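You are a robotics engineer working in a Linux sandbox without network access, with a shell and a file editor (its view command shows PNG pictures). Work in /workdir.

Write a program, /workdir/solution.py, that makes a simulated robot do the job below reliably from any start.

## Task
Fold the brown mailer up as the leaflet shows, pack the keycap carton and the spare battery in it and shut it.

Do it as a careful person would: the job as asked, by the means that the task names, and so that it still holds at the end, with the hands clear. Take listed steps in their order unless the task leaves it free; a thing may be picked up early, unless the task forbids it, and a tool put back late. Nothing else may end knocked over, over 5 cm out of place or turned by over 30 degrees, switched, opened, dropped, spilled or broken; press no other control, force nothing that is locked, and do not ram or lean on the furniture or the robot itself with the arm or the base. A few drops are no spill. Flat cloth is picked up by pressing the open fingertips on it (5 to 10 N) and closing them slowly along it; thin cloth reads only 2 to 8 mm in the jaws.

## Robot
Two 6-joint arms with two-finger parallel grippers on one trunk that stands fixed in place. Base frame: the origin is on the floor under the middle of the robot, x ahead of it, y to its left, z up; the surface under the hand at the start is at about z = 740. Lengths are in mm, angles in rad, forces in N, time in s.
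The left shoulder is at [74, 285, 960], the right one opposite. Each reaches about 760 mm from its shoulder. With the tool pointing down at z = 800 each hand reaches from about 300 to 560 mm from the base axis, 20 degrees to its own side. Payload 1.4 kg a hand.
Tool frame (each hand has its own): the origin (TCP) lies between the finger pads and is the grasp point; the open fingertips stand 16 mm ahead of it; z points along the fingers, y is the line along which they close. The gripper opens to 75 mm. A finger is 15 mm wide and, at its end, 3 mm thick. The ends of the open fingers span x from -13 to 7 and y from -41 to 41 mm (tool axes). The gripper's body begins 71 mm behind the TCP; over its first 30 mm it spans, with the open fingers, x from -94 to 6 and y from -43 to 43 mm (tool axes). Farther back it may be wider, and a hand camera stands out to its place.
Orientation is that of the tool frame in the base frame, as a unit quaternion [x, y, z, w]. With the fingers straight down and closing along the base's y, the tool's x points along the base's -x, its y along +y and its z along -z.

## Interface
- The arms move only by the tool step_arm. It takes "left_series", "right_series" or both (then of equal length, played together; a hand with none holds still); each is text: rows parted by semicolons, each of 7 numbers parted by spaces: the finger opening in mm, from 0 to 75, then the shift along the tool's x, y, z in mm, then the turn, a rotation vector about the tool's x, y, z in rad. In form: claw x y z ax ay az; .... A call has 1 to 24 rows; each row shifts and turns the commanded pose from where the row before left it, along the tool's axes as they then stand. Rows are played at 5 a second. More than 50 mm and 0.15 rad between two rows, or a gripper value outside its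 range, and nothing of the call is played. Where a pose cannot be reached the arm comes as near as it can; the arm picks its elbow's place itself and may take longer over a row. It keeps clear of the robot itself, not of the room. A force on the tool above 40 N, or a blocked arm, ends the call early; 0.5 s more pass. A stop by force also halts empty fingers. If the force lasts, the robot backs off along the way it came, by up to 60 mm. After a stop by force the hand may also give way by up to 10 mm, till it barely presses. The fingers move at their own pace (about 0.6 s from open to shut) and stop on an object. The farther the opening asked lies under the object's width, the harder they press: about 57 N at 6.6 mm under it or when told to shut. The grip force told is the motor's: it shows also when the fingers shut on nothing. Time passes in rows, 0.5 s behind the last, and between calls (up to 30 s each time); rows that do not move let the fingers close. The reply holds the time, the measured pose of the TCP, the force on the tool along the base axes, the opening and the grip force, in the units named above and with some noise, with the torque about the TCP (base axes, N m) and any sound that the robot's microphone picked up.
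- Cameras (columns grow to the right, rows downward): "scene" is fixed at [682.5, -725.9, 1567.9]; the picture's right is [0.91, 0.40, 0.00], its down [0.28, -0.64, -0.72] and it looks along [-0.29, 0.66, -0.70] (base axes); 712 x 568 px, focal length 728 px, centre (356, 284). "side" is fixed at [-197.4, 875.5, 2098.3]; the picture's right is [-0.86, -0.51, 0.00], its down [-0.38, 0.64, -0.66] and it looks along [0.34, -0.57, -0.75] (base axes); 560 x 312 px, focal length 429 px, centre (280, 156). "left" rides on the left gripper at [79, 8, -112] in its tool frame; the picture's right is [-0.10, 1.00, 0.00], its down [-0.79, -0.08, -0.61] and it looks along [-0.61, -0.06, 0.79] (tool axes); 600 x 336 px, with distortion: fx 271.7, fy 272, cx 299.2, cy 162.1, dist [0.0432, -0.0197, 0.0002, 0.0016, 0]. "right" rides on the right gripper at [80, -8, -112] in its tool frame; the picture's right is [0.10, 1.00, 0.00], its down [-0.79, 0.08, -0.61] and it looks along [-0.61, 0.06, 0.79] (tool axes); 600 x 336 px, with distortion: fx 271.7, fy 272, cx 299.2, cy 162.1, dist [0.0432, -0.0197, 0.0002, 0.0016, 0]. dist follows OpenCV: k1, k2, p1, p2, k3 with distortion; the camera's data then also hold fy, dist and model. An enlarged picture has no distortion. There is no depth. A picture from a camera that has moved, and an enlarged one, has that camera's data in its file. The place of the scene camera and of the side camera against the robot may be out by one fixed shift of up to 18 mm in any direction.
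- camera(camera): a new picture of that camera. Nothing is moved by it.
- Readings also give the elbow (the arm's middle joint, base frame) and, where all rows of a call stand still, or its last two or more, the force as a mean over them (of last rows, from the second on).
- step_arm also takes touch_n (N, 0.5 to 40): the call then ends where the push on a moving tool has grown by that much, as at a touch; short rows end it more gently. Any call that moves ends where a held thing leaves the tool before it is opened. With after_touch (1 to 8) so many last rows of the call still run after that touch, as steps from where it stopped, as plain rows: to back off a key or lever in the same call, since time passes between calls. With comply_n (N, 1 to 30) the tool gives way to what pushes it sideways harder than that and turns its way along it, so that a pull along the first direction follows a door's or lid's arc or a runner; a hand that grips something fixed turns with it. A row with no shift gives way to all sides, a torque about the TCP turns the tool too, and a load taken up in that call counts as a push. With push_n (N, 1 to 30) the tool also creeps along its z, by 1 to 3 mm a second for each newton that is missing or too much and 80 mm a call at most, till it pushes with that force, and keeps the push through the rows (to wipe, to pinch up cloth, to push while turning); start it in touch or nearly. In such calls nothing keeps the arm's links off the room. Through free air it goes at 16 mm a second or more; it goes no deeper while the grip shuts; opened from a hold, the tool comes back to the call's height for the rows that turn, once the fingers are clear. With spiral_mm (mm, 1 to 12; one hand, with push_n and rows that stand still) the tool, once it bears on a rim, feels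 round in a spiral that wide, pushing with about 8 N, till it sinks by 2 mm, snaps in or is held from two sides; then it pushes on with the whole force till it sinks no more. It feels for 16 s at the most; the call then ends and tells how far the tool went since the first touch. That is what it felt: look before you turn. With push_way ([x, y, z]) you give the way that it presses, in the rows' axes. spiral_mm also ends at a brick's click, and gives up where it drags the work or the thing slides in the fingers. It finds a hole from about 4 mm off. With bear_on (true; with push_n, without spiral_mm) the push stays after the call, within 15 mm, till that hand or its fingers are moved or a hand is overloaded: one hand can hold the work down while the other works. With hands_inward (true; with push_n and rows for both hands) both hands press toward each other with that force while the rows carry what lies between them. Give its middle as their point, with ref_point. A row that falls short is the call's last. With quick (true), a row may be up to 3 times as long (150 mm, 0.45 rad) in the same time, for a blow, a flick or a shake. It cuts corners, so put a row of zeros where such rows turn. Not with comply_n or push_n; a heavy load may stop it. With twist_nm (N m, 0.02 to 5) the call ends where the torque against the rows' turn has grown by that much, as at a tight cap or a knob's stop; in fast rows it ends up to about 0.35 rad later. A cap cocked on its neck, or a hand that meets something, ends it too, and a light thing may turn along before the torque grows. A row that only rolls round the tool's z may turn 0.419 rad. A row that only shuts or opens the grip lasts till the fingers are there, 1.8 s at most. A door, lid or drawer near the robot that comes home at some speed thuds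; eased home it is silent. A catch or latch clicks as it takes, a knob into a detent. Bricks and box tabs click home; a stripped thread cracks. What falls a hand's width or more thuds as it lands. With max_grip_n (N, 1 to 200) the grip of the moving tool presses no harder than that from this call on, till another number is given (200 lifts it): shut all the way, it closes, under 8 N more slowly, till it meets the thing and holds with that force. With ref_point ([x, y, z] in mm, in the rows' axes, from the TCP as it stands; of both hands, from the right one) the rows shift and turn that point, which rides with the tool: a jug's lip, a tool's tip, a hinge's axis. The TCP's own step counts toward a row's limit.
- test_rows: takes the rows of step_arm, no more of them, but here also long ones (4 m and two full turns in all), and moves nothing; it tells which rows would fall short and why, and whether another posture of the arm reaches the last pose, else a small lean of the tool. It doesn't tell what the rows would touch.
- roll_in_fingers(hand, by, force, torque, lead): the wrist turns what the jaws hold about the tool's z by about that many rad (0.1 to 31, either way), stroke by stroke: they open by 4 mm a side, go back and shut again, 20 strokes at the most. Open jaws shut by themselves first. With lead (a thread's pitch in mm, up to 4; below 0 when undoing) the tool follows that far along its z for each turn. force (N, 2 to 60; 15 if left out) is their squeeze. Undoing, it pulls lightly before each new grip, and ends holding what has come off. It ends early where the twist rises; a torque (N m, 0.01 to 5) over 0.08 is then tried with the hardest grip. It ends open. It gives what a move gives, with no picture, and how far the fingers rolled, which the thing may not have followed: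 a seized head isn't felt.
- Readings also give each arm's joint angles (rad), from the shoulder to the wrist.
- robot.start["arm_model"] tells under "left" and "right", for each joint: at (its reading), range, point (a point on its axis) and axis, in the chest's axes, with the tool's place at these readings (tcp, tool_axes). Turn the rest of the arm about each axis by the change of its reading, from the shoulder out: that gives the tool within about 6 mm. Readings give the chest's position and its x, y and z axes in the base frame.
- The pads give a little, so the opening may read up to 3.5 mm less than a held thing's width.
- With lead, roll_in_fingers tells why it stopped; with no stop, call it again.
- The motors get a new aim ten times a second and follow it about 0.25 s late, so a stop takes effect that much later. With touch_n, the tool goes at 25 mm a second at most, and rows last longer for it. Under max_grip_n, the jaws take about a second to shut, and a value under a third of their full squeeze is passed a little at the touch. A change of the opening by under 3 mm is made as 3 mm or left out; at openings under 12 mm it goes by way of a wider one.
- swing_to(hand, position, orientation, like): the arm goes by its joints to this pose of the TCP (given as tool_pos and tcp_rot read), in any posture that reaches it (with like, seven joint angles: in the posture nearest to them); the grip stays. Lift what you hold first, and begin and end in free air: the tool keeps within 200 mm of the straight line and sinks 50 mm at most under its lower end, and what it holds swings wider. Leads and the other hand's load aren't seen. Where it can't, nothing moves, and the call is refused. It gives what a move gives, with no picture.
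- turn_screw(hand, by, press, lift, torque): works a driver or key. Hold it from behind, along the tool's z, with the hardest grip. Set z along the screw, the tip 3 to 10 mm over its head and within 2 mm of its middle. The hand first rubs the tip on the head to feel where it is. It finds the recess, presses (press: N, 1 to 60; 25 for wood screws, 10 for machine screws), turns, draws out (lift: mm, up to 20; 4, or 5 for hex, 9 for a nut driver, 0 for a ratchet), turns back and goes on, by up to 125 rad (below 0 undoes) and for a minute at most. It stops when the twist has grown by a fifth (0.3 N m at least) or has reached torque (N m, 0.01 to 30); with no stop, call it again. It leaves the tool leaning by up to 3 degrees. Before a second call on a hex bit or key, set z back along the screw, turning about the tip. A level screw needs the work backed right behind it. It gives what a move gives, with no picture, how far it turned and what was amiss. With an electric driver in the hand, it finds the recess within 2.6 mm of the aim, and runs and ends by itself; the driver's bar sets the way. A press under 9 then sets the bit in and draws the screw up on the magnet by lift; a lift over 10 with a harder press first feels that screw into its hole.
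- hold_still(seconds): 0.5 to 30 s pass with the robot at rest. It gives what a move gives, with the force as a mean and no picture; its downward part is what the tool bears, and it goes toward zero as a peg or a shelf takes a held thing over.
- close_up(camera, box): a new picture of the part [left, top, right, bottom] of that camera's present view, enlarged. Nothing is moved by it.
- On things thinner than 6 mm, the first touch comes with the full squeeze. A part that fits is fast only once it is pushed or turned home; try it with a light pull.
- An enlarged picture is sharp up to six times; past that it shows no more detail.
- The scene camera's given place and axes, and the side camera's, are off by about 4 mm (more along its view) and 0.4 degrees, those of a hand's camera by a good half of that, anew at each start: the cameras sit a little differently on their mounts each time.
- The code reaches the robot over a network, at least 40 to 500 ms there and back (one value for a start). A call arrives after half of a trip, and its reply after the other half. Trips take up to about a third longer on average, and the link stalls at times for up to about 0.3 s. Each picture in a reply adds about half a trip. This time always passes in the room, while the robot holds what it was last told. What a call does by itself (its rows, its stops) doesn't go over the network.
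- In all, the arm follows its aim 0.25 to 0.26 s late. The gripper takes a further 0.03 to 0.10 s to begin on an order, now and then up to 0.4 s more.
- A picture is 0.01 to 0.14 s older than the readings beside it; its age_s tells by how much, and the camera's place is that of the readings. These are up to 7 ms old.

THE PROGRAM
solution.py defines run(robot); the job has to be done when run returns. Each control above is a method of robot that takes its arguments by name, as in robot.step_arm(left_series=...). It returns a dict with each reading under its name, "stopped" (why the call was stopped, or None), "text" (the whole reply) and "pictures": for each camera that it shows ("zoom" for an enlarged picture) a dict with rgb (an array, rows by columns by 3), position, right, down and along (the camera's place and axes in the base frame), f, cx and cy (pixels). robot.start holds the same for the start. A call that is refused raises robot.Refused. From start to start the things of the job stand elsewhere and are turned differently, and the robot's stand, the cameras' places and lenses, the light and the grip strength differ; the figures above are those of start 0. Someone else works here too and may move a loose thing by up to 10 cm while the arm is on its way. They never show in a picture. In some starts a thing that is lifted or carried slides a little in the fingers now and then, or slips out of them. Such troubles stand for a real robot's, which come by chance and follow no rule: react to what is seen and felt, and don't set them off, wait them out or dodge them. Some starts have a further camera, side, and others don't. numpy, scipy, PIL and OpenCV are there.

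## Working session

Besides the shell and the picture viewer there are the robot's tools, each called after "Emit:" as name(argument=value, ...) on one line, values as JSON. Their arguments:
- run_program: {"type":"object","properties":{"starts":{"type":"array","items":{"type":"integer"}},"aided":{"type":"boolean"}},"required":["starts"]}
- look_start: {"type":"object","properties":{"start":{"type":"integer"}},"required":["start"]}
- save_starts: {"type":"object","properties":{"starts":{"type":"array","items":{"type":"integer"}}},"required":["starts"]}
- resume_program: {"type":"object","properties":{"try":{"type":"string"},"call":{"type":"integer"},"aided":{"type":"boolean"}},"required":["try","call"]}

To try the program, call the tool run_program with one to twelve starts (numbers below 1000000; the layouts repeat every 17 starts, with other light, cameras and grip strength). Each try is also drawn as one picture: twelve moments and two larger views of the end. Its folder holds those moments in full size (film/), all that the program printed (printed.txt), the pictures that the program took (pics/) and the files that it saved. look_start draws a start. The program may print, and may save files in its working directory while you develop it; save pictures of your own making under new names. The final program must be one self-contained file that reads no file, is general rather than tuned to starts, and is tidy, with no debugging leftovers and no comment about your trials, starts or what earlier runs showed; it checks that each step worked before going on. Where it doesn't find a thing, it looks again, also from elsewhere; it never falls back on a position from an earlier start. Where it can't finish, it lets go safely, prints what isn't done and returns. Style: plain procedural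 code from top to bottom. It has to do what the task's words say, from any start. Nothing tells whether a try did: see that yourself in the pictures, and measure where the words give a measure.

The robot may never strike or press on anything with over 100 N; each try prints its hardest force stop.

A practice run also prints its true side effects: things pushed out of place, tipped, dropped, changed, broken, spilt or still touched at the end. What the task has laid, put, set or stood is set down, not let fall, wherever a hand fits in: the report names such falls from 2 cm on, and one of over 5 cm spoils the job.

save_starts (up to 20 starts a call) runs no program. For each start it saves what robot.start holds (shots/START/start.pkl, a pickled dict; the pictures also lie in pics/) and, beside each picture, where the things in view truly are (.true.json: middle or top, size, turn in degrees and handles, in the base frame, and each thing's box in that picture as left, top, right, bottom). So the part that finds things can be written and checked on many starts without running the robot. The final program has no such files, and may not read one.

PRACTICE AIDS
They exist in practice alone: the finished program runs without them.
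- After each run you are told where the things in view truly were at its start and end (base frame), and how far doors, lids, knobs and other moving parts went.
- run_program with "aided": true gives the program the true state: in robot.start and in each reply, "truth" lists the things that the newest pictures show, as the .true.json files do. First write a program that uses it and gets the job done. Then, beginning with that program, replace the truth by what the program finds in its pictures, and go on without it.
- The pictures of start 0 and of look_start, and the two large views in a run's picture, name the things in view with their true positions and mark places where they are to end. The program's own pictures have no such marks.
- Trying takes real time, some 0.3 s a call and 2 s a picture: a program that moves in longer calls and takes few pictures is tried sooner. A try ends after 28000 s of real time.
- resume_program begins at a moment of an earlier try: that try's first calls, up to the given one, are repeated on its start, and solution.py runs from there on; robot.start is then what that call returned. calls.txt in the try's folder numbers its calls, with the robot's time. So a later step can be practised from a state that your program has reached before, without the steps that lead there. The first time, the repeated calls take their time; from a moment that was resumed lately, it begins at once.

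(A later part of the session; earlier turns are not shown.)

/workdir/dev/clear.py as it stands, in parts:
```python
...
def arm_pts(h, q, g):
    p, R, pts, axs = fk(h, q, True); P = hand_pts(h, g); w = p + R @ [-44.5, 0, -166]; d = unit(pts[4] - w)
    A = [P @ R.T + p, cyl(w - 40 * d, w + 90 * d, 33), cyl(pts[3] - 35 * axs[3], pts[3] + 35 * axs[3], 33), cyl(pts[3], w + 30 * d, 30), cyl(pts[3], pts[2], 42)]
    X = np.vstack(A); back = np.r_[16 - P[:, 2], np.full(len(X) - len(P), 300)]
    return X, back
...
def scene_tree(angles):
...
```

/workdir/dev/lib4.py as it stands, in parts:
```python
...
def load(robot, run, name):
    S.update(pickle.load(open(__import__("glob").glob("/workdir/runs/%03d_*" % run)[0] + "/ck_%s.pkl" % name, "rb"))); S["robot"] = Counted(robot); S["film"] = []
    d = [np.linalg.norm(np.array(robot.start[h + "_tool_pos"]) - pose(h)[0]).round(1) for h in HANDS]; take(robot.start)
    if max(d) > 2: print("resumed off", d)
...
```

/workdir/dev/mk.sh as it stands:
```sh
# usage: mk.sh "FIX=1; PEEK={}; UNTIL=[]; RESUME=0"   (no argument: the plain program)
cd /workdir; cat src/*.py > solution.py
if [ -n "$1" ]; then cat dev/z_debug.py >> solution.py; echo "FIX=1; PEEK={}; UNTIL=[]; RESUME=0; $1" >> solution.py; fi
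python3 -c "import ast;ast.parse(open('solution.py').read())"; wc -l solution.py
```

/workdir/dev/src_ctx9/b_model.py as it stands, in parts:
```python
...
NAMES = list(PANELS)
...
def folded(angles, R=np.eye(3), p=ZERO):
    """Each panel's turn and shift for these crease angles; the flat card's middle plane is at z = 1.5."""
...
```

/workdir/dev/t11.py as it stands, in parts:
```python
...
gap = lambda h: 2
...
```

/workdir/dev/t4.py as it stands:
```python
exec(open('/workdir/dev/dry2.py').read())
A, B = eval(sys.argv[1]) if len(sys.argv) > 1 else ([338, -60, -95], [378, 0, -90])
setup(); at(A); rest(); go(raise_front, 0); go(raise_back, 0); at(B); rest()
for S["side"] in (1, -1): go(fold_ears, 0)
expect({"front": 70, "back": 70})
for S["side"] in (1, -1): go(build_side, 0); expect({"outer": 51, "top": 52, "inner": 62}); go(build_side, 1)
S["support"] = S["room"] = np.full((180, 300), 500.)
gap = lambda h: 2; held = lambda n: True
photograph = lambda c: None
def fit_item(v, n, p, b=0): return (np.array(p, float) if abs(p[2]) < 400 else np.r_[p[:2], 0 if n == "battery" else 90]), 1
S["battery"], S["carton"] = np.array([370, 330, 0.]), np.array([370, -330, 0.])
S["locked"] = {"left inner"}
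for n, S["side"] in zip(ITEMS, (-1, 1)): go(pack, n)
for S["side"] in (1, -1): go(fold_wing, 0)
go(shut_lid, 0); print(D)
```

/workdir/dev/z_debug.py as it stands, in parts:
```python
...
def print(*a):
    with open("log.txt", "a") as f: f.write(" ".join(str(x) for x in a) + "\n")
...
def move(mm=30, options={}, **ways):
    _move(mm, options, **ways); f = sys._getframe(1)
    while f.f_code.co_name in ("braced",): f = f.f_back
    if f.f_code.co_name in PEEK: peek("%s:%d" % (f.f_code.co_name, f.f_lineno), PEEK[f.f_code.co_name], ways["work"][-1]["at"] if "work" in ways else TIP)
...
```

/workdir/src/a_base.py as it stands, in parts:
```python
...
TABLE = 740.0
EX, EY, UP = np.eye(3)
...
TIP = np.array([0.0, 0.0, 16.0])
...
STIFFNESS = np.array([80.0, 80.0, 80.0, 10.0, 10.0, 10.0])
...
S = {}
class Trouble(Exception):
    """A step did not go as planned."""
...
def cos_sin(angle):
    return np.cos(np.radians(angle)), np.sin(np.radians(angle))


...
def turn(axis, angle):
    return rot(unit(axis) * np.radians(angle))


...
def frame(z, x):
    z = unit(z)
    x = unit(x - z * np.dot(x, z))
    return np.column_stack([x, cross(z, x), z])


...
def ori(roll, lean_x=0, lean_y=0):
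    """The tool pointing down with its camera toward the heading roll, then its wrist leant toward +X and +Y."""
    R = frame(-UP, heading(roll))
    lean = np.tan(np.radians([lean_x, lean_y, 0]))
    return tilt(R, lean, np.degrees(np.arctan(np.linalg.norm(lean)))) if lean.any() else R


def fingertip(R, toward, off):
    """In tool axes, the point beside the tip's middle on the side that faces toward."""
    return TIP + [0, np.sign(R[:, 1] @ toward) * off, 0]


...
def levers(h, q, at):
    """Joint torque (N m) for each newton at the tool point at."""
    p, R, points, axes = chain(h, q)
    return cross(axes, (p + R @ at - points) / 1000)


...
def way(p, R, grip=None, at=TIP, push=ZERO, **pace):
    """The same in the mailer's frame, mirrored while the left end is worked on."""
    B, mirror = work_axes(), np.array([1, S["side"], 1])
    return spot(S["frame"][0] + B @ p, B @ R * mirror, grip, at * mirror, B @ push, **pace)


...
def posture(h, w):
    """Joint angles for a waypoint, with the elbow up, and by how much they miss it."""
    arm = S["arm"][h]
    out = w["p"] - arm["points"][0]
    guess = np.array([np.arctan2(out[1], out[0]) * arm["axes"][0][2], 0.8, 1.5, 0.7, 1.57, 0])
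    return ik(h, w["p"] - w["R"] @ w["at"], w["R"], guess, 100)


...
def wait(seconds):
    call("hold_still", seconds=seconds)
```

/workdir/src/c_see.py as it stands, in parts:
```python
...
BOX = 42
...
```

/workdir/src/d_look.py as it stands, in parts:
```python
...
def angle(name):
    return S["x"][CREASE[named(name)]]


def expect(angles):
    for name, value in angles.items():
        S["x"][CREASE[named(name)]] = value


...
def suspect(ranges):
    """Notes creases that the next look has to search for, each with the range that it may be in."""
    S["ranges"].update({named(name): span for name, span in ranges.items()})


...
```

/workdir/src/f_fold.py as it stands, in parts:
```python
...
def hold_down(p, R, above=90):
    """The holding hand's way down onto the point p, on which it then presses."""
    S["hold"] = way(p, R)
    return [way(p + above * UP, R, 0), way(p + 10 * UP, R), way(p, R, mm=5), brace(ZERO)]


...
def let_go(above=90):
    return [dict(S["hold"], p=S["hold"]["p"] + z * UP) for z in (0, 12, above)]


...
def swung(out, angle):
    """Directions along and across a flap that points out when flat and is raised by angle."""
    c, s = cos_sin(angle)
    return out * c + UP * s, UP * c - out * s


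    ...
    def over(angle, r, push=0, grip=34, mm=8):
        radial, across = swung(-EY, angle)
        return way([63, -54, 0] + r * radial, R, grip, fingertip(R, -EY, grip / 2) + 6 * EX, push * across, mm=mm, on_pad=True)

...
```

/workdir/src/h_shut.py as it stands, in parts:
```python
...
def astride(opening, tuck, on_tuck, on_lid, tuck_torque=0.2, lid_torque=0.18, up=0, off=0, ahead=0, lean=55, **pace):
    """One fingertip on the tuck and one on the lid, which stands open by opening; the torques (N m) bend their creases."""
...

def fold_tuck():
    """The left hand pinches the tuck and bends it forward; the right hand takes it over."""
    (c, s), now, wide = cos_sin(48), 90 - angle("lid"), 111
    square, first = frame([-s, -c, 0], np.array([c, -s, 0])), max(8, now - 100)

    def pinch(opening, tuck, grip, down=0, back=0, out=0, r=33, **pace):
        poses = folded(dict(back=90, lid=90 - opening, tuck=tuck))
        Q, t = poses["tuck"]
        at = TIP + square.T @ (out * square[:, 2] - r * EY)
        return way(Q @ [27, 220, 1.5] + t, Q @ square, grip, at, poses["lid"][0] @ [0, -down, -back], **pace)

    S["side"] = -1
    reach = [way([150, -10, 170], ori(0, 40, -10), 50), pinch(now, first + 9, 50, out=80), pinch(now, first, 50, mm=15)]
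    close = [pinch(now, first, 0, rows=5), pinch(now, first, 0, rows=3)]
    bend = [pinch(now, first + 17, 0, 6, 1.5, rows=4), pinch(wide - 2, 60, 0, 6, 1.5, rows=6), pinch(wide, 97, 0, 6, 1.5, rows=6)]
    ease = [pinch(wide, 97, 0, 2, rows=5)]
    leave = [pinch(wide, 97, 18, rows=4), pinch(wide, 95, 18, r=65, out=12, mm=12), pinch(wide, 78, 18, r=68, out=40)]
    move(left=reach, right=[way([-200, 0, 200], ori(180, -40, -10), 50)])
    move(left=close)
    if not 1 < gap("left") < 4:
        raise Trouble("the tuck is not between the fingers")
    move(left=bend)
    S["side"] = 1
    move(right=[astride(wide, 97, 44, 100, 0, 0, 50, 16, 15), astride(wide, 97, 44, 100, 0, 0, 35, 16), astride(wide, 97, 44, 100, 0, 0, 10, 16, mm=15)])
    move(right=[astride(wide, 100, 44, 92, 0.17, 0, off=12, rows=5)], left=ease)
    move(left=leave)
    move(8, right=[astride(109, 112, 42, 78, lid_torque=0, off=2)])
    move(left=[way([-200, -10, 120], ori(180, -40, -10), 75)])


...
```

```bash
cd /workdir && for r in 060 062 063 064 065 066; do echo "-- $r"; grep -v "stops so far" runs/${r}_start0/printed.txt | tail -16 | cut -c1-230; done; python3 - <<'E'
import json,glob
for f in sorted(glob.glob('/workdir/shots/0/pics/*.true.json'))[:1]:
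    for t in json.load(open(f)):
        if 'tuck' in t['name'] or t['name'].endswith('lid') or 'inside' in t['name']: print(t)
E
```

```text
-- 060
[wing 18 t=496 #289] box [0 0 0] +0 back=91 lid=-10 wingR=19 | H -8 -6 21 (3 2 -18 |18|) W 120 77 108 (-1.3 -1.1 1.3)
[wing 50 t=498 #291] box [0 0 0] +0 wingR=45 | H -5 -8 21 (4 1 -18 |16|) W 109 63 116 (-1.4 -1.8 1.4)
[wing 90 t=499 #293] box [0 0 0] +0 lid=-19 wingR=97 | H -6 -10 20 (3 -1 -17 |20|) W 79 59 126 (-2.4 1.0 -0.2)
[wing 120 t=501 #295] box [0 0 0] +0 back=90 lid=-24 wingR=121 | H -6 -10 19 (3 -1 -17 |20|) W 58 64 128 (-1.7 0.5 -0.9)
[wing peak t=503 #298] box [0 0 0] +0 lid=-19 wingR=149 | H -7 -8 19 (2 -0 -17 |21|) W 28 68 122 (-0.9 -0.1 -0.2)
[wing rest t=511 #303] box [0 0 0] +0 wingR=86 | H -10 -8 18 (0 -1 -17 |20|) W 174 64 148 (-0.3 0.2 0.1)
[behind wing t=522 #307] box [0 0 0] +0  | H -10 -15 20 (1 1 -20 |21|) W 122 114 99 (0.9 -0.7 0.5)
[wing 18 t=524 #310] box [0 0 0] +0 back=91 wingL=17 lid=-10 | H -9 -10 22 (3 3 -21 |17|) W 119 77 107 (-0.4 -1.9 1.5)
[wing 50 t=526 #312] box [0 0 0] +0 wingL=15 lid=3 | H -6 -12 22 (4 3 -21 |16|) W 108 70 116 (-1.3 -2.0 1.4)
[wing 90 t=528 #314] box [0 0 0] +0 wingL=10 lid=14 | H -6 -13 21 (4 1 -20 |21|) W 78 65 127 (0.0 -2.0 -0.2)
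[wing 120 t=530 #316] box [0 0 0] +0 wingL=6 | H -6 -13 21 (4 1 -20 |20|) W 57 70 130 (-1.1 -0.6 -0.9)
[wing peak t=532 #319] box [0 0 0] +0 tuck=-2 | H -9 -12 21 (2 1 -20 |21|) W 29 74 124 (-1.3 -0.8 -0.8)
  #321 TEXT the right forearm leant on something, up to 7 N
  #322 TEXT the right forearm leant on something, up to 8 N
[wing rest t=540 #324] box [-1  0  0] +0 wingL=5 | H -9 -11 21 (1 1 -19 |20|) W 172 64 145 (0.8 -1.1 0.9)
  #325 TEXT the right forearm leant on something, up to 5 N
-- 062
[tuck rest t=567 #344] box [-1 -1  0] +0 lid=-19 tuck=52 | H -197 -8 109 (-0 -0 2 |3|) W 111 59 203 (-0.7 0.4 -0.3)
[over tuck t=571 #347] box [0 0 0] +0  | H -197 -8 109 (-0 -0 2 |3|) W 23 96 214 (-0.3 -0.1 -0.5)
[down t=572 #350] box [0 0 0] +0 lid=-9 tuck=71 | H -197 -8 109 (-0 -0 2 |2|) W 27 46 181 (-0.4 -0.3 -2.0)
[down t=574 #353] box [0 0 0] +0 lid=7 tuck=52 | H -197 -8 109 (-1 -0 2 |2|) W 30 42 165 (-1.1 -0.3 -4.8)
[down t=576 #356] box [0 0 0] +0 lid=22 | H -197 -8 109 (-0 -0 2 |2|) W 30 17 158 (-1.5 0.4 -5.7)
[down t=577 #359] box [0 0 0] +0 lid=27 | H -197 -8 109 (-0 -0 2 |2|) W 30 8 154 (-2.6 -0.2 -7.5)
[down t=579 #362] box [-2  2  0] +0 wingL=88 lid=50 wingR=88 | H -197 -7 108 (-1 -0 2 |2|) W 28 -22 129 (-1.3 0.7 -4.7)
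[down t=581 #365] box [-1  6  0] +2 lid=72 | H -197 -7 108 (-1 -0 2 |2|) W 31 -37 93 (0.4 0.9 -1.7)
[down t=582 #368] box [-1 11  0] +5 lid=80 | H -197 -7 108 (-1 -0 2 |1|) W 37 -49 70 (0.3 0.4 -1.9)
[down t=583 #371] box [-1 11  0] +5 lid=86 tuck=45 | H -197 -7 108 (-1 -0 2 |2|) W 38 -54 63 (-0.1 -0.8 -4.4)
[shut t=585 #374] box [-3  4  0] +1  | H -197 -7 108 (-1 -0 2 |3|) W 34 8 66 (-0.8 -1.3 -5.5)
[shut t=586 #377] box [-3  4  0] +1  | H -197 -7 108 (-1 -0 2 |3|) W 34 8 66 (-1.8 -0.5 -5.9)
[shut t=588 #380] box [-4  0  0] +0  | H -197 -7 108 (-1 -0 2 |2|) W 33 2 66 (-1.7 -1.3 -7.1)
[shut t=589 #383] box [-4  0  0] +0  | H -197 -7 108 (-1 -0 2 |2|) W 34 0 63 (-1.4 -1.3 -10.5)
[free t=597 #387] box [-11  -4   0] -1 lid=62 tuck=46 | H -185 -6 108 (-1 -0 2 |2|) W 30 -44 105 (0.9 -0.2 0.7)
[end t=608 #391] box [0 0 0] +0  | H -185 -6 108 (-1 -0 2 |2|) W 30 -43 106 (0.9 -0.2 0.6)
-- 063
[over tuck t=562 #339] box [0 1 0] +0  | H -50 69 164 (-1 -2 -6 |8|) W 16 84 187 (0.1 -0.2 0.3)
[taken t=564 #341] box [0 1 0] +0  | H -50 70 166 (-1 -2 -2 |3|) W 18 91 175 (-0.3 -0.5 -4.4)
[left out t=567 #344] box [0 1 0] +0 wingL=77 lid=-14 tuck=92 | H -123 46 191 (-1 -2 0 |4|) W 17 92 175 (-0.1 -0.7 -4.1)
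[116 t=568 #347] box [0 1 0] +0 lid=-12 tuck=95 | H -123 46 191 (-1 -2 0 |2|) W 16 85 175 (-0.9 -0.1 -6.3)
[down t=573 #350] box [0 1 0] +0 lid=-4 tuck=113 | H -199 -11 117 (-1 -1 2 |3|) W 19 20 153 (0.9 -0.1 -3.3)
[down t=574 #352] box [0 1 0] +0 lid=8 tuck=114 | H -199 -11 117 (-1 -1 2 |4|) W 23 2 143 (0.0 0.3 -3.2)
[down t=576 #354] box [0 1 0] +0 lid=17 tuck=119 | H -199 -10 118 (-1 -1 2 |3|) W 22 -14 125 (-0.3 0.2 -3.5)
[down t=578 #356] box [0 0 0] +0 lid=15 tuck=112 | H -199 -10 118 (-1 -1 2 |3|) W 22 -15 103 (-0.0 -0.6 -2.2)
[down t=579 #358] box [ 0 -1  1] +0 lid=11 tuck=84 | H -199 -10 118 (-1 -1 2 |4|) W 22 -18 93 (-1.5 -0.9 -5.0)
[down t=581 #360] box [-1  0  6] +0 tilt 5 lid=16 tuck=87 | H -199 -10 118 (-1 -1 2 |3|) W 21 -16 90 (-2.7 -2.1 -8.0)
[shut t=582 #362] box [-1  0  0] +0 lid=12 tuck=81 | H -199 -10 118 (-1 -1 2 |3|) W 24 41 99 (-6.8 0.9 -15.3)
[shut t=584 #364] box [-6 -4  0] +0 lid=15 | H -199 -10 118 (-1 -1 2 |2|) W 19 37 99 (-4.5 -0.6 -11.3)
[shut t=585 #366] box [-6 -4  0] +0 lid=19 | H -199 -9 118 (-1 -1 2 |3|) W 19 33 98 (-4.9 -0.6 -13.5)
[shut t=586 #368] box [-6 -4  0] +0  | H -199 -9 118 (-1 -1 2 |3|) W 20 32 96 (-4.7 -0.6 -16.4)
[free t=595 #372] box [-11 -56   0] -7 lid=3 tuck=68 | H -192 24 118 (-1 -1 1 |2|) W 25 12 144 (0.2 -0.1 0.5)
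[end t=606 #376] box [0 0 0] +0  | H -193 25 118 (-1 -1 1 |3|) W 24 12 145 (0.3 -0.1 0.7)
-- 064
[over tuck t=561 #339] box [0 0 0] +0  | H -36 64 165 (-2 -4 -6 |8|) W 17 79 190 (-0.3 -0.1 -0.0)
[taken t=563 #341] box [ 0 -1  0] +1 lid=-25 tuck=100 | H -36 66 166 (-2 -4 -1 |2|) W 18 77 177 (-1.1 0.6 -4.5)
[left out t=567 #344] box [ 0 -1  0] +1 tuck=103 | H -80 35 196 (-4 -5 3 |4|) W 19 76 174 (-0.4 0.3 -3.6)
[116 t=568 #347] box [ 0 -1  0] +1 lid=-23 tuck=116 | H -80 35 196 (-4 -5 3 |3|) W 18 68 163 (-0.0 0.3 -3.5)
[down t=572 #350] box [ 0 -1  0] +1 lid=-16 tuck=110 | H -199 -10 118 (-1 -1 2 |3|) W 22 33 160 (-0.3 -1.5 -4.8)
[down t=574 #352] box [ 0 -1  0] +1 lid=-12 | H -199 -10 118 (-1 -1 2 |4|) W 21 26 158 (-1.4 -1.8 -5.7)
[down t=576 #354] box [1 1 0] +1 lid=-22 tuck=71 | H -200 -10 119 (-1 -1 2 |4|) W 24 -11 127 (-0.7 -0.2 -3.0)
[down t=577 #356] box [1 1 0] +1 wingR=76 | H -199 -9 119 (-1 -1 2 |4|) W 28 -24 92 (0.1 -0.2 -0.2)
[down t=578 #358] box [1 1 0] +1 wingR=64 | H -199 -9 119 (-1 -1 2 |3|) W 34 -37 69 (0.3 -0.3 0.0)
[down t=579 #360] box [1 1 0] +2 wingR=60 | H -199 -9 119 (-1 -0 2 |3|) W 35 -47 59 (0.1 -0.6 -1.0)
[shut t=581 #362] box [ 11 -32   0] -8 back=90 front=89 wingR=67 | H -199 -9 119 (-1 -1 2 |3|) W 40 -10 49 (-0.9 -0.2 -2.8)
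[shut t=582 #364] box [ 12 -35   0] -9 wingR=69 | H -199 -9 119 (-1 -1 2 |3|) W 40 -15 47 (-1.0 0.2 -1.6)
[shut t=584 #366] box [ 14 -45   0] -14 lid=-21 | H -199 -9 119 (-1 -1 2 |3|) W 41 -27 43 (-1.2 0.2 -3.3)
[shut t=585 #368] box [ 18 -55   0] -16 innerR=91 topR=88 | H -200 -9 119 (-1 -1 1 |4|) W 53 -41 29 (-0.7 -0.2 -3.4)
[free t=594 #372] box [ 19 -52   0] -14 lid=-24 tuck=52 | H -222 -11 119 (-0 -1 1 |2|) W -4 0 142 (0.9 0.1 1.3)
[end t=605 #376] box [0 0 0] +0  | H -223 -10 120 (-0 -1 1 |3|) W -5 1 143 (0.7 0.1 0.9)
-- 065
[over tuck t=561 #339] box [0 1 0] +0  | H -36 64 165 (-1 -3 -6 |8|) W 19 81 177 (-0.0 -0.0 0.2)
[taken t=563 #341] box [0 1 0] +0  | H -36 65 167 (-1 -3 -2 |3|) W 22 83 162 (-0.3 -0.6 -3.6)
[left out t=566 #344] box [0 1 0] +0 wingL=80 lid=-16 tuck=95 | H -81 36 196 (-2 -3 1 |3|) W 22 83 160 (-0.4 -0.5 -3.9)
[116 t=568 #347] box [0 1 0] +0 lid=-11 tuck=112 | H -81 36 196 (-3 -3 2 |3|) W 23 74 152 (-1.0 -0.2 -5.4)
[down t=572 #350] box [0 1 0] +0 lid=10 | H -199 -10 118 (-1 -0 2 |3|) W 14 14 153 (-0.6 0.3 -4.2)
[down t=573 #352] box [0 1 0] +0 lid=23 tuck=107 | H -199 -10 118 (-1 -0 2 |4|) W 14 -9 140 (0.4 0.2 -3.8)
[down t=575 #354] box [0 0 0] +0 tuck=118 | H -199 -10 118 (-1 -1 2 |4|) W 15 -20 121 (0.3 -0.8 -3.5)
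[down t=577 #356] box [0 0 0] +0 lid=18 tuck=121 | H -199 -9 118 (-1 -1 2 |3|) W 16 -22 100 (0.4 -1.6 -3.2)
[down t=579 #358] box [-12   0   0] +0 lid=21 tuck=115 | H -200 -9 118 (-1 -1 2 |3|) W 18 -23 85 (-1.3 -1.2 -4.4)
[down t=581 #360] box [-18   2   0] +1 wingL=81 lid=23 tuck=98 | H -200 -9 118 (-1 -1 2 |4|) W 17 -24 78 (-2.0 -1.2 -6.0)
[shut t=582 #362] box [-21  -7   0] +1 lid=21 tuck=74 | H -200 -9 119 (-1 -0 2 |3|) W 14 34 88 (-1.1 -3.0 -7.3)
[shut t=584 #364] box [-21  -8   0] +0 lid=23 tuck=69 | H -200 -9 119 (-1 -0 2 |2|) W 13 33 88 (-1.6 -2.3 -7.5)
[shut t=586 #366] box [-25 -18   0] +0 lid=25 | H -200 -9 119 (-1 -0 2 |3|) W 11 21 86 (-1.5 -2.3 -8.8)
[shut t=587 #368] box [-25 -18   0] +0  | H -200 -9 119 (-1 -0 2 |3|) W 11 20 85 (-1.4 -2.1 -12.2)
[free t=596 #372] box [-32 -50   0] -12 lid=6 | H -172 6 119 (-0 -0 1 |3|) W 40 11 144 (0.4 -0.2 0.6)
[end t=606 #376] box [0 0 0] +0  | H -173 7 119 (-0 -0 1 |2|) W 40 11 145 (0.3 -0.2 0.4)
-- 066
[over tuck t=562 #339] box [0 1 0] +0  | H -26 61 166 (-1 -2 -7 |8|) W 25 85 177 (-0.8 0.3 -0.2)
[taken t=564 #341] box [0 1 0] +0  | H -26 62 168 (-1 -2 -2 |3|) W 27 83 161 (-0.2 -0.5 -3.6)
[left out t=567 #344] box [0 1 0] +0 lid=-14 tuck=92 | H -57 8 202 (-2 -3 0 |3|) W 27 83 161 (-0.1 -0.5 -3.6)
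[116 t=568 #347] box [0 1 0] +0 lid=-10 tuck=105 | H -57 8 202 (-2 -3 0 |3|) W 28 75 155 (-1.2 0.3 -5.1)
[down t=572 #350] box [0 1 0] +0 lid=11 | H -200 -10 117 (-1 -1 2 |3|) W 19 14 155 (-0.2 0.1 -4.3)
[down t=574 #352] box [0 1 0] +0 lid=25 tuck=101 | H -200 -10 117 (-1 -1 2 |4|) W 20 -11 141 (-0.4 1.1 -3.8)
[down t=575 #354] box [0 1 0] +0 lid=36 | H -200 -9 118 (-1 -1 2 |4|) W 19 -29 123 (0.1 0.8 -4.3)
[down t=577 #356] box [0 2 0] +1 wingL=88 lid=49 tuck=103 | H -201 -9 118 (-1 -1 1 |4|) W 20 -38 101 (-0.2 0.8 -4.5)
[down t=578 #358] box [0 2 0] +1 lid=60 tuck=108 | H -201 -9 118 (-0 -1 1 |4|) W 20 -41 81 (0.9 0.9 -3.3)
[down t=580 #360] box [0 3 0] +1 lid=65 tuck=106 | H -201 -9 118 (-0 -1 1 |3|) W 20 -44 70 (0.3 0.6 -3.9)
[shut t=582 #362] box [ 0 -5  0] +0 front=90 lid=68 tuck=104 | H -201 -9 118 (-0 -1 1 |4|) W 15 18 74 (0.1 -1.9 -5.0)
[shut t=583 #364] box [ 0 -5  0] +0 lid=71 tuck=103 | H -201 -9 118 (-0 -0 1 |4|) W 15 16 74 (0.0 -1.8 -4.3)
[shut t=585 #366] box [  1 -13   0] -2 lid=89 tuck=91 | H -201 -9 118 (-0 -0 1 |2|) W 18 -5 64 (-0.2 -1.2 -5.2)
[shut t=586 #368] box [  2 -14   0] -2 lid=91 tuck=88 | H -201 -8 118 (-0 -0 1 |3|) W 21 -9 60 (-0.2 -1.3 -8.2)
[free t=595 #372] box [  2 -14   0] -2  | H -203 -1 118 (-0 -0 1 |3|) W 8 -34 144 (0.4 -0.2 0.3)
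[end t=606 #376] box [0 0 0] +0  | H -203 -1 118 (-0 -0 0 |2|) W 7 -33 145 (0.4 -0.1 0.3)Traceback (most recent call last):
  File "<stdin>", line 4, in <module>
TypeError: string indices must be integers, not 'str'
```

```bash
cd /workdir && sed -n 1,60p dev/clear.py
```

```text
import cv2, itertools
from functools import lru_cache
from scipy.spatial import cKDTree
def grid(a, b, s=5): return np.linspace(a, b, max(2, int(abs(b - a) / s) + 1))
@lru_cache(None)
def hand_pts(h, g):
    P = []
    for b in grid(0, 87, 4):
        t = min(24, 2.5 + .167 * b if b < 27 else 7 + .4 * (b - 27))
        for x in grid(max(-94, -6 - .93 * b - max(0, b - 47) * .4), 6.5, 6):
            for y in (g / 2, g / 2 + t): P += [(x, y, 16 - b), (x, -y, 16 - b)]
    for x in grid(-94, 6, 8):
        for y in grid(-43, 43, 8): P += [(x, y, -71), (x, y, -101)]
    for z in grid(-101, -195, 10):
        for a in grid(0, 6.1, .35): P.append((-44.5 + 33 * np.cos(a), 33 * np.sin(a), z))
    c = np.array([79, 8 if h == "left" else -8, -112.]); al = np.array([-.61, 0, .79]); dn = np.array([-.79, 0, -.61])
    for a in (-13, 0, 13):
        for b in (-13, 0, 13):
            for d in (-28, -14, 0): P.append(c + a * dn + [0, b, 0] + d * al)
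    for t in grid(0, 1, .08):
        for y in (-6, 6): P.append(np.array([-10, y, -115]) * (1 - t) + (c - 20 * al + [0, y, 0]) * t)
    return np.array(P, float)
def cyl(a, b, r):
    R = frame(b - a, [.3, .5, .1]); t = np.linspace(0, 2 * np.pi, 16, endpoint=False); ring = r * (np.outer(np.cos(t), R[:, 0]) + np.outer(np.sin(t), R[:, 1]))
    return np.vstack([a + (b - a) * s + ring for s in grid(0, 1, 12 / np.linalg.norm(b - a))] + [a + ring / 2, b + ring / 2])
def arm_pts(h, q, g):
    p, R, pts, axs = fk(h, q, True); P = hand_pts(h, g); w = p + R @ [-44.5, 0, -166]; d = unit(pts[4] - w)
    A = [P @ R.T + p, cyl(w - 40 * d, w + 90 * d, 33), cyl(pts[3] - 35 * axs[3], pts[3] + 35 * axs[3], 33), cyl(pts[3], w + 30 * d, 30), cyl(pts[3], pts[2], 42)]
    X = np.vstack(A); back = np.r_[16 - P[:, 2], np.full(len(X) - len(P), 300)]
    return X, back
FLAT = {}
for n, (_, _, _, o) in PANELS.items():
    o = np.array(o, "f4"); lo, hi = o.min(0), o.max(0)
    FLAT[n] = np.array([(x, y, 1.5) for x in grid(lo[0], hi[0], 3) for y in grid(lo[1], hi[1], 3) if cv2.pointPolygonTest(o, (float(x), float(y)), True) > -.5])
_T = {}
def scene_tree(angles):
    key = repr(angles)
    if key not in _T:
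        P = []; N = []
        for angle in angles if isinstance(angles, list) else [angles]:
            T = folded(angle)
            for n in PANELS:
                if abs(T[n][0][2, 2] - 1) + abs(T[n][1][2]) > .01: P.append(FLAT[n] @ T[n][0].T + T[n][1]); N += [n] * len(P[-1])
        _T[key] = (cKDTree(np.vstack(P)) if P else None, np.array(N))
    return _T[key]
def check(h, angles, p, R, g, at, free=25):
    q, e = reach(h, way(p, R, g, at)); lim = S["arm"][h]["lim"]; Xw, back = arm_pts(h, q, g); X = (Xw - S["bp"]) @ S["bR"]
    tree, N = scene_tree(angles); near = {}
    if tree:
        d, i = tree.query(X[back > free], distance_upper_bound=40); ok = np.isfinite(d)
        for n in set(N[i[ok]]): near[n] = d[ok][N[i[ok]] == n].min() - 1.5
    low = Xw[Xw[:, 2] < 915]
    return dict(e=e, q=q, lim=np.minimum(q - lim[:, 0], lim[:, 1] - q).min(), z=X[back > 80, 2].min(), near=near, xmin=low[:, 0].min() if len(low) else 999, X=X)
def text(h, c): return "%s e%.0f lim%.2f q3=%.2f z%.0f x%.0f " % (h[0], c["e"], c["lim"], c["q"][2], c["z"], c["xmin"]) + " ".join("%s:%.0f" % (n, v) for n, v in sorted(c["near"].items(), key=lambda t: t[1]) if v < 16)
def gap(a, b): return cKDTree(a["X"]).query(b["X"], distance_upper_bound=150)[0].min()
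def report(tag, angles, free=25, **H):
    C = {h: check(h, angles, *a, free) for h, a in H.items()}
    print(tag, "|", " | ".join(text(h, c) for h, c in C.items()), "| gap %.0f" % gap(*C.values()) if len(C) == 2 else "")
def search(tag, h, angles, p, g, toward, off, rolls, lx, ly, other=None, free=25, top=5, maxlean=45):
    out = []
```

```bash
cd /workdir && cat > dev/t12.py <<'E'
exec(open('/workdir/dev/t11.py').read().split('if __name__')[0])
def ev(h, w, angles, g=None, free=22):
    q, miss = posture(h, w); L = S["arm"][h]["limits"]; qq = q + levers(h, q, w["at"]) @ w["push"] / STIFFNESS
    m = np.minimum(qq - L[:, 0], L[:, 1] - qq); Xw, back = arm_pts(h, q, 2 * round((w["grip"] or 0) / 2))
    X = (Xw - np.r_[S["x"][BOX:BOX + 2], TABLE]) @ turn(UP, S["x"][BOX + 2]); near = {}
    full = {n: 90 for n in NAMES[1:]}; full.update({"left wing": 87, "right wing": 87}); full.update(angles)
    tree, N = scene_tree(full); d, i = tree.query(X[back > free], distance_upper_bound=14); ok = np.isfinite(d)
    for p in set(N[i[ok]]): near[str(p)] = round(d[ok][N[i[ok]] == p].min() - 1.5)
    low = Xw[Xw[:, 2] < 915]
    return dict(miss=miss, m=m.min(), j=m.argmin(), near=near, x=low[:, 0].min(), X=X, q=q)
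def show(r): return "e%.0f m%.2f(j%d) x%.0f %s" % (r["miss"], r["m"], r["j"], r["x"], r["near"])
def pinch(opening, tuck, grip, down=0, back=0, out=0, r=33, skew=48, x=27, **pace):
    c, s = cos_sin(skew); square = frame([-s, -c, 0], np.array([c, -s, 0]))
    poses = folded(dict(back=90, lid=90 - opening, tuck=tuck)); Q, t = poses["tuck"]
    at = TIP + square.T @ (out * square[:, 2] - r * EY)
    return way(Q @ [x, 220, 1.5] + t, Q @ square, grip, at, poses["lid"][0] @ [0, -down, -back], **pace)
if __name__ == "__main__":
  S["side"] = -1
  for skew, x, r in ((48, 27, 33), (48, 20, 36), (40, 27, 33), (35, 27, 33), (55, 20, 38)):
    for wide in (116, 122, 128):
        out = []
        for pose in ([365, 0, -90], [378, 15, -87], [395, -15, -93]):
            at(pose); a = ev("left", pinch(wide, 116, 0, 6, 1.5, 0, r, skew, x), dict(lid=90 - wide, tuck=116)); b = ev("left", pinch(wide, 116, 20, 0, 0, 40, r, skew, x), dict(lid=90 - wide, tuck=116))
            c = ev("left", pinch(112, 12, 50, 0, 0, 0, r, skew, x), dict(lid=-22, tuck=0))
            out.append("%.2f/%.0f %.2f/%.0f %.2f/%.0f" % (a["m"], a["miss"], b["m"], b["miss"], c["m"], c["miss"]))
        print(skew, x, r, wide, out, a["near"], b["near"], "x%.0f" % b["x"])
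E
python3 dev/t12.py
```

```text
Traceback (most recent call last):
  File "/workdir/dev/t12.py", line 24, in <module>
    c = ev("left", pinch(112, 12, 50, 0, 0, 0, r, skew, x), dict(lid=-22, tuck=0))
  File "/workdir/dev/t12.py", line 10, in ev
    return dict(miss=miss, m=m.min(), j=m.argmin(), near=near, x=low[:, 0].min(), X=X, q=q)
                                                                 ~~~~~~~~~~~~~^^
ValueError: zero-size array to reduction operation minimum which has no identity
```

```bash
cd /workdir && sed -i 's/x=low\[:, 0\].min()/x=low[:, 0].min(initial=999)/' dev/t12.py && python3 dev/t12.py
```

```text
48 27 33 116 ['0.17/106 0.00/187 0.46/0', '0.17/108 0.00/190 0.47/0', '0.18/53 0.00/110 0.17/0'] {'left wing': 0} {'left outer': 2, 'left inner': 3, 'front': 5, 'left top': 1} x169
48 27 33 122 ['0.17/34 0.00/82 0.46/0', '0.17/36 0.00/84 0.47/0', '0.19/0 0.00/30 0.17/0'] {'tuck': -1, 'left wing': 1} {'left wing': 2} x193
48 27 33 128 ['0.26/0 0.00/1 0.46/0', '0.25/0 0.00/3 0.47/0', '0.37/0 0.12/0 0.17/0'] {'tuck': -1, 'left wing': 1} {'left wing': 3} x219
48 20 36 116 ['0.17/102 0.00/182 0.45/0', '0.17/104 0.00/185 0.46/0', '0.18/52 0.00/108 0.14/0'] {'left wing': 7} {'left outer': 2, 'left inner': 3, 'front': 4, 'left top': 1} x166
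48 20 36 122 ['0.18/32 0.00/79 0.45/0', '0.18/33 0.00/81 0.46/0', '0.20/0 0.00/29 0.14/0'] {'tuck': -1, 'left wing': 7} {'left wing': 5} x188
48 20 36 128 ['0.26/0 0.00/0 0.45/0', '0.26/0 0.00/1 0.46/0', '0.38/0 0.12/0 0.14/0'] {'tuck': -1, 'left wing': 7} {'left wing': 9} x220
40 27 33 116 ['0.17/95 0.00/171 0.28/0', '0.17/96 0.00/172 0.29/0', '0.17/50 0.00/108 0.00/21'] {'left wing': 8} {'left outer': 2, 'left inner': 2, 'front': 2, 'left top': 2} x155
40 27 33 122 ['0.17/23 0.00/67 0.28/0', '0.17/24 0.00/68 0.29/0', '0.21/0 0.00/25 0.00/21'] {'tuck': -1, 'left wing': 9} {'left wing': 8} x176
40 27 33 128 ['0.30/0 0.05/0 0.28/0', '0.30/0 0.04/0 0.29/0', '0.40/0 0.15/0 0.00/21'] {'tuck': -1, 'left wing': 9} {'left wing': 11} x208
35 27 33 116 ['0.16/83 0.00/149 0.16/0', '0.16/84 0.00/150 0.17/0', '0.17/43 0.00/98 0.00/24'] {'left wing': 12} {'left outer': 6, 'left inner': 6, 'front': 6, 'left top': 7} x151
35 27 33 122 ['0.16/12 0.00/51 0.16/0', '0.16/13 0.00/52 0.17/0', '0.23/0 0.00/16 0.00/24'] {'tuck': -1} {} x172
35 27 33 128 ['0.33/0 0.10/0 0.16/0', '0.33/0 0.09/0 0.17/0', '0.43/0 0.18/0 0.00/24'] {'tuck': -1} {} x207
55 20 38 116 ['0.18/105 0.00/179 0.60/0', '0.18/107 0.00/183 0.60/0', '0.18/51 0.00/101 0.37/0'] {'left wing': 2} {'left outer': 5, 'left inner': 8, 'front': 11, 'left top': 6} x182
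55 20 38 122 ['0.18/38 0.00/83 0.60/0', '0.18/40 0.00/85 0.60/0', '0.19/0 0.00/29 0.37/0'] {'tuck': -1, 'left wing': 1} {'left wing': 0} x205
55 20 38 128 ['0.23/0 0.00/8 0.60/0', '0.23/0 0.00/10 0.60/0', '0.35/0 0.11/0 0.37/0'] {'tuck': -1, 'left wing': 1} {'left wing': 3} x223
```

```bash
cd /workdir && cat > dev/t13.py <<'E'
exec(open('/workdir/dev/t12.py').read().split('if __name__ == "__main__":\n  S["side"]')[0])
for st in ((130,116,44,95,10),(130,116,42,85,2),(115,116,42,78,0),(97,116,42,68,0),(80,116,42,56,0),(62,116,42,44,0),(48,116,42,38,0),(37,117,42,36,0),(27,116,40,34,0)):
  for lean in (55,45,35):
    out=[]
    for pose in ([365, 0, -90], [378, -15, -93], [395, 15, -87]):
        at(pose); S["side"]=1
        w=astride(*st[:4],off=st[4],lean=lean); a=ev("right",w,dict(lid=90-st[0],tuck=st[1]))
        S["side"]=-1; l=ev("left",pinch(130,116,20,0,0,20,35,45,22),dict(lid=-40,tuck=116)) if st[0]==130 else None
        out.append("%.2f(j%d)/%.0f"%(a["m"],a["j"],a["miss"])+(" gap%.0f"%cKDTree(a["X"]).query(l["X"],distance_upper_bound=99)[0].min() if l else ""))
    print(st,lean,"g%.0f"%w["grip"],out,a["near"],"x%.0f"%a["x"])
E
python3 dev/t13.py
```

```text
(130, 116, 44, 95, 10) 55 g56 ['0.67(j4)/0 gap45', '0.68(j4)/0 gap45', '0.66(j4)/0 gap45'] {'lid': 0, 'tuck': 5} x438
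(130, 116, 44, 95, 10) 45 g60 ['0.75(j3)/0 gap45', '0.76(j3)/0 gap45', '0.56(j3)/0 gap45'] {'lid': 1, 'tuck': 10} x456
(130, 116, 44, 95, 10) 35 g67 ['0.58(j3)/0 gap44', '0.59(j3)/0 gap44', '0.35(j3)/0 gap44'] {'lid': 4} x470
(130, 116, 42, 85, 2) 55 g47 ['0.67(j4)/0 gap47', '0.67(j4)/0 gap47', '0.66(j4)/0 gap47'] {'lid': 0, 'tuck': -1} x416
(130, 116, 42, 85, 2) 45 g52 ['0.76(j3)/0 gap47', '0.77(j3)/0 gap47', '0.56(j3)/0 gap47'] {'lid': 0, 'tuck': -1} x473
(130, 116, 42, 85, 2) 35 g61 ['0.59(j3)/0 gap48', '0.60(j3)/0 gap48', '0.37(j3)/0 gap48'] {'lid': 2, 'right wing': 4, 'tuck': 1} x474
(115, 116, 42, 78, 0) 55 g45 ['0.69(j4)/0', '0.69(j4)/0', '0.68(j4)/0'] {'lid': -1, 'right wing': 3, 'tuck': 0} x398
(115, 116, 42, 78, 0) 45 g49 ['0.83(j3)/0', '0.84(j3)/0', '0.67(j3)/0'] {'lid': 0, 'tuck': 0} x448
(115, 116, 42, 78, 0) 35 g57 ['0.66(j3)/0', '0.67(j3)/0', '0.50(j3)/0'] {'lid': -1, 'right wing': 0, 'tuck': 0} x449
(97, 116, 42, 68, 0) 55 g48 ['0.72(j4)/0', '0.72(j4)/0', '0.70(j4)/0'] {'lid': -1, 'right wing': -1, 'tuck': 6} x378
(97, 116, 42, 68, 0) 45 g52 ['0.88(j4)/0', '0.88(j4)/0', '0.80(j3)/0'] {'lid': 0, 'right wing': 2, 'tuck': 5} x402
(97, 116, 42, 68, 0) 35 g59 ['0.77(j3)/0', '0.78(j3)/0', '0.64(j3)/0'] {'lid': -1, 'right wing': 1, 'tuck': 4} x418
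(80, 116, 42, 56, 0) 55 g54 ['0.74(j4)/0', '0.74(j4)/0', '0.72(j4)/0'] {'lid': 2, 'right wing': 8, 'tuck': 12} x363
(80, 116, 42, 56, 0) 45 g58 ['0.90(j4)/0', '0.90(j4)/0', '0.88(j4)/0'] {'lid': 3} x361
(80, 116, 42, 56, 0) 35 g64 ['0.88(j3)/0', '0.89(j3)/0', '0.76(j3)/0'] {'lid': 3, 'right wing': 4} x389
(62, 116, 42, 44, 0) 55 g61 ['0.77(j4)/0', '0.77(j4)/0', '0.74(j4)/0'] {'lid': 6, 'tuck': 9} x353
(62, 116, 42, 44, 0) 45 g64 ['0.93(j4)/0', '0.93(j4)/0', '0.90(j4)/0'] {'lid': 8, 'tuck': 11} x354
(62, 116, 42, 44, 0) 35 g68 ['1.00(j3)/0', '1.01(j3)/0', '0.89(j3)/0'] {'lid': 9, 'tuck': 7} x354
(48, 116, 42, 38, 0) 55 g65 ['0.79(j4)/0', '0.80(j4)/0', '0.76(j4)/0'] {'lid': 9, 'tuck': 6} x340
(48, 116, 42, 38, 0) 45 g65 ['0.95(j4)/0', '0.96(j4)/0', '0.92(j4)/0'] {'lid': 10, 'tuck': 8} x339
(48, 116, 42, 38, 0) 35 g67 ['1.10(j3)/0', '1.11(j4)/0', '1.00(j3)/0'] {'lid': 5, 'tuck': 6} x339
(37, 117, 42, 36, 0) 55 g65 ['0.81(j2)/0', '0.80(j2)/0', '0.78(j4)/0'] {'lid': 8, 'tuck': 3} x333
(37, 117, 42, 36, 0) 45 g65 ['0.93(j2)/0', '0.92(j2)/0', '0.94(j4)/0'] {'lid': 7, 'tuck': 4} x333
(37, 117, 42, 36, 0) 35 g65 ['1.06(j2)/0', '1.05(j2)/0', '1.10(j3)/0'] {'lid': 7, 'tuck': 4} x333
(27, 116, 40, 34, 0) 55 g67 ['0.76(j2)/0', '0.75(j2)/0', '0.80(j4)/0'] {'lid': 3, 'tuck': 1} x318
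(27, 116, 40, 34, 0) 45 g67 ['0.87(j2)/0', '0.87(j2)/0', '0.96(j4)/0'] {'lid': 3, 'tuck': 1} x316
(27, 116, 40, 34, 0) 35 g67 ['1.01(j2)/0', '1.00(j2)/0', '1.00(j5)/0'] {'lid': 3, 'tuck': 2} x311
```

```bash
cd /workdir && python3 - <<'E'
s=open('src/h_shut.py').read()
a=s.index('def fold_tuck(')
s=s[:a]+'''WIDE, TUCKED = 130, 116


def fold_tuck():
    """The left hand pinches the tuck and bends it forward, leaning the lid back; the right hand takes it over."""
    (c, s), now = cos_sin(46), 90 - angle("lid")
    square, first = frame([-s, -c, 0], np.array([c, -s, 0])), max(angle("tuck"), now - 98)

    def pinch(opening, tuck, grip, down=0, back=0, out=0, r=35, **pace):
        poses = folded(dict(back=90, lid=90 - opening, tuck=tuck))
        Q, t = poses["tuck"]
        at = TIP + square.T @ (out * square[:, 2] - r * EY)
        return way(Q @ [22, 220, 1.5] + t, Q @ square, grip, at, poses["lid"][0] @ [0, -down, -back], **pace)

    S["side"] = -1
    move(hold=hold_down(np.array([-32, -8, 19]), ori(180, -26, -12), 75), work=[way([150, -10, 170], ori(0, 40, -10), 50)])
    move(work=[pinch(now, first + 9, 50, out=80), pinch(now, first, 50, mm=15)])
    move(work=[pinch(now, first, 0, rows=5), pinch(now, first, 0, rows=3)])
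    if not 1 < gap("work") < 4:
        raise Trouble("the tuck is not between the fingers")
    move(work=[pinch(now, first + 12, 0, 4, 1, rows=3), pinch(WIDE - 12, 75, 0, 5, 1.3, rows=6), pinch(WIDE, TUCKED, 0, 6, 2, rows=6)])
    move(hold=let_go(75) + [way([-170, 20, 150], ori(180, -40, -10), 50)])
    ease = [pinch(WIDE, TUCKED, 0, 2, 1.2, rows=5)]
    leave = [pinch(WIDE, TUCKED, 20, rows=4), pinch(WIDE, TUCKED - 2, 20, r=68, out=15, mm=12), pinch(WIDE, 100, 20, r=75, out=50)]
    S["side"] = 1
    move(right=[way([130, 50, 190], ori(0, 50, -5)), astride(WIDE, TUCKED, 42, 100, 0, 0, 35, 16), astride(WIDE, TUCKED, 42, 95, 0, 0, 10, 12, mm=15)])
    move(right=[astride(WIDE, TUCKED, 42, 88, 0.18, 0, off=6, rows=5)], left=ease)
    move(left=leave[:1], right=[astride(WIDE, TUCKED, 42, 86, 0.21, 0, off=4, rows=4)])
    move(left=leave[1:])
    move(left=[way([-150, -20, 150], ori(195, -24, -5), 75)])


def shut_lid(attempt):
    suspect({"lid": (-42, 93), "tuck": (0, 111)})
    fold_tuck()
    for stage in ((115, 116, 42, 78, 0.21, 0.03), (97, 116, 42, 68, 0.21, 0.08), (80, 116, 42, 56), (62, 116, 42, 44)):
        move(10, work=[astride(*stage)])
    for stage in (astride(48, 116, 42, 38, lean=50), astride(37, 117, 42, 36, lean=45), astride(27, 115, 40, 34, 0.17, lean=45)):
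        move(10, work=[stage])
    R = ori(0, 45, -3)

    def on_lid(y, opening, push, **pace):
        along, across = swung(-EY, opening)
        return way([14, y, 64 + (54 - y) * along[2] / -along[1]], R, 75, fingertip(R, EY, 37.5) + 6.5 * EX, -push * across, on_pad=True, **pace)

    for stage in (on_lid(22, 20, 6), on_lid(10, 10, 5), on_lid(-10, 0, 6), on_lid(-10, 0, 10)):
        move(6, work=[stage])
    wait(5)
    move(work=[on_lid(-10, 0, 0), on_lid(-10, 50, 0, mm=10)])
    expect({"lid": 90, "tuck": 90, "left wing": 90, "right wing": 90})
'''
open('src/h_shut.py','w').write(s)
E
python3 dev/t11.py "[(shut_lid,[-1])]"; python3 dev/t4.py 2>&1 | tail -13;  bash dev/mk.sh 'PEEK=dict(fold_tuck=("left",), shut_lid=("left",)); UNTIL=[]; RESUME=76'
```

```text
  fold_tuck:1453 rows 11 r:tuck 4@8
  fold_tuck:1454 rows 5 l:leftwing 2@0 r:lid 5@4
  fold_tuck:1455 rows 4 l:leftwing 1@3 r:lid 4@3
  shut_lid:1464 rows 3 r:tuck -1@2 r:lid -1@0 r:rightwing -0@2
  shut_lid:1464 rows 3 r:tuck -1@0 r:rightwing -0@0 r:lid 6@0
  shut_lid:1464 rows 3 r:rightwing -1@2
  shut_lid:1464 rows 3 r:rightwing -1@2
  shut_lid:1466 rows 3 r:rightwing -1@2
  shut_lid:1466 rows 3 r:rightwing -1@0
  shut_lid:1466 rows 2 r:rightwing 1@0
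  shut_lid:1474 rows 2 r:rightwing 2@1
  shut_lid:1474 rows 3 r:rightwing 2@0
{'rows': 2187}
1688 solution.py
```

Emit:
resume_program(try="076_start5", call=426, aided=true)

```text
start 5: the program ran to its end; ended at 963 s after 52 calls; force stops 0; side effects: spares box lid is still touched; spares box flap is still touched; spares box right dust is still touched; picture: runs/078_start5/film.png
truly, at the start (base frame, mm): brown mailer middle [495.0, 5.0, 741.0], turned 118.0 degrees; keycap carton middle [457.0, -424.0, 748.0], turned -98.0 degrees; brown mailer inside top [491.0, 3.0, 743.0], turned 118.0 degrees; spare battery middle [529.0, 231.0, 749.0], turned -106.0 degrees; brown mailer tuck flap middle [277.0, -111.0, 741.0], turned to -0.0 degrees (shut 90.0, open 0.0); brown mailer lid middle [347.0, -74.0, 741.0], turned to -0.0 degrees (shut 90.0, open 0.0); brown mailer left lid wing middle [394.0, -162.0, 741.0], turned to 0.0 degrees (shut 90.0, open 0.0); brown mailer right lid wing middle [300.0, 14.0, 741.0], turned to 0.0 degrees (shut 90.0, open 0.0); brown mailer back wall middle [420.0, -35.0, 741.0], turned to -0.0 degrees (shut 90.0, open 0.0); brown mailer left back ear middle [473.0, -130.0, 741.0], turned to 0.0 degrees (shut 90.0, open 0.0); brown mailer right back ear middle [370.0, 62.0, 741.0], turned to 0.0 degrees (shut 90.0, open 0.0); brown mailer left outer wall middle [551.0, -100.0, 741.0], turned to -0.0 degrees (shut 90.0, open 0.0); brown mailer right inner wall middle [407.0, 169.0, 741.0], turned to 0.0 degrees (shut 90.0, open 0.0); brown mailer left wall top middle [567.0, -129.0, 741.0], turned to 0.0 degrees (shut 90.0, open 0.0); pass stamp middle [0.0, 690.0, 889.0], turned 0.0 degrees; brown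 mailer left inner wall middle [583.0, -159.0, 741.0], turned to 0.0 degrees (shut 90.0, open 0.0)
truly, at the end (base frame, mm): brown mailer middle [333.0, -26.0, 764.0], turned -126.0 degrees; keycap carton middle [322.0, -48.0, 776.0], turned 53.0 degrees; brown mailer inside top [336.0, -28.0, 764.0], turned -126.0 degrees; spare battery middle [370.0, 14.0, 766.0], turned 143.0 degrees; brown mailer right lid wing middle [351.0, -126.0, 880.0], turned to 69.2 degrees (shut 90.0, open 0.0); brown mailer tuck flap middle [419.0, -64.0, 908.0], turned to 107.0 degrees (shut 90.0, open 0.0); brown mailer lid middle [414.0, -70.0, 857.0], turned to -19.6 degrees (shut 90.0, open 0.0); brown mailer left wall top middle [397.0, 42.0, 811.0], turned to 93.3 degrees (shut 90.0, open 0.0); brown mailer right wall top middle [297.0, -94.0, 835.0], turned to 92.6 degrees (shut 90.0, open 0.0); brown mailer left lid wing middle [446.0, 6.0, 858.0], turned to 84.4 degrees (shut 90.0, open 0.0); brown mailer left outer wall middle [392.0, 45.0, 781.0], turned to 89.6 degrees (shut 90.0, open 0.0); brown mailer left inner wall middle [387.0, 39.0, 782.0], turned to 86.0 degrees (shut 90.0, open 0.0); brown mailer back wall middle [382.0, -59.0, 783.0], turned to 89.7 degrees (shut 90.0, open 0.0); brown mailer right inner wall middle [292.0, -91.0, 805.0], turned to 86.7 degrees (shut 90.0, open 0.0); brown mailer right outer wall middle [288.0, -97.0, 806.0], turned to 89.6 degrees (shut 90.0, open 0.0); brown mailer front wall middle [298.0, 6.0, 803.0], turned to 90.3 degrees (shut 90.0, open 0.0)
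truly, parts that move: brown mailer tuck flap turns from 90 (shut) to 0 (open) degrees: -0 at the start, -0.9 to 141 on the way, 107 at the end; brown mailer lid turns from 90 (shut) to 0 (open) degrees: -0 at the start, -38.7 to -0 on the way, -19.6 at the end; brown mailer left lid wing turns from 90 (shut) to 0 (open) degrees: 0 at the start, 0 to 89.9 on the way, 84.4 at the end; brown mailer right lid wing turns from 90 (shut) to 0 (open) degrees: 0 at the start, 0 to 89.9 on the way, 69.2 at the end; brown mailer back wall turns from 90 (shut) to 0 (open) degrees: -0 at the start, -0 to 91.3 on the way, 89.7 at the end; brown mailer left back ear turns from 90 (shut) to 0 (open) degrees: 0 at the start, 0 to 89.5 on the way, 89.5 at the end; brown mailer right back ear turns from 90 (shut) to 0 (open) degrees: 0 at the start, 0 to 89.5 on the way, 89.5 at the end; brown mailer left outer wall turns from 90 (shut) to 0 (open) degrees: -0 at the start, -0 to 89.6 on the way, 89.6 at the end
```

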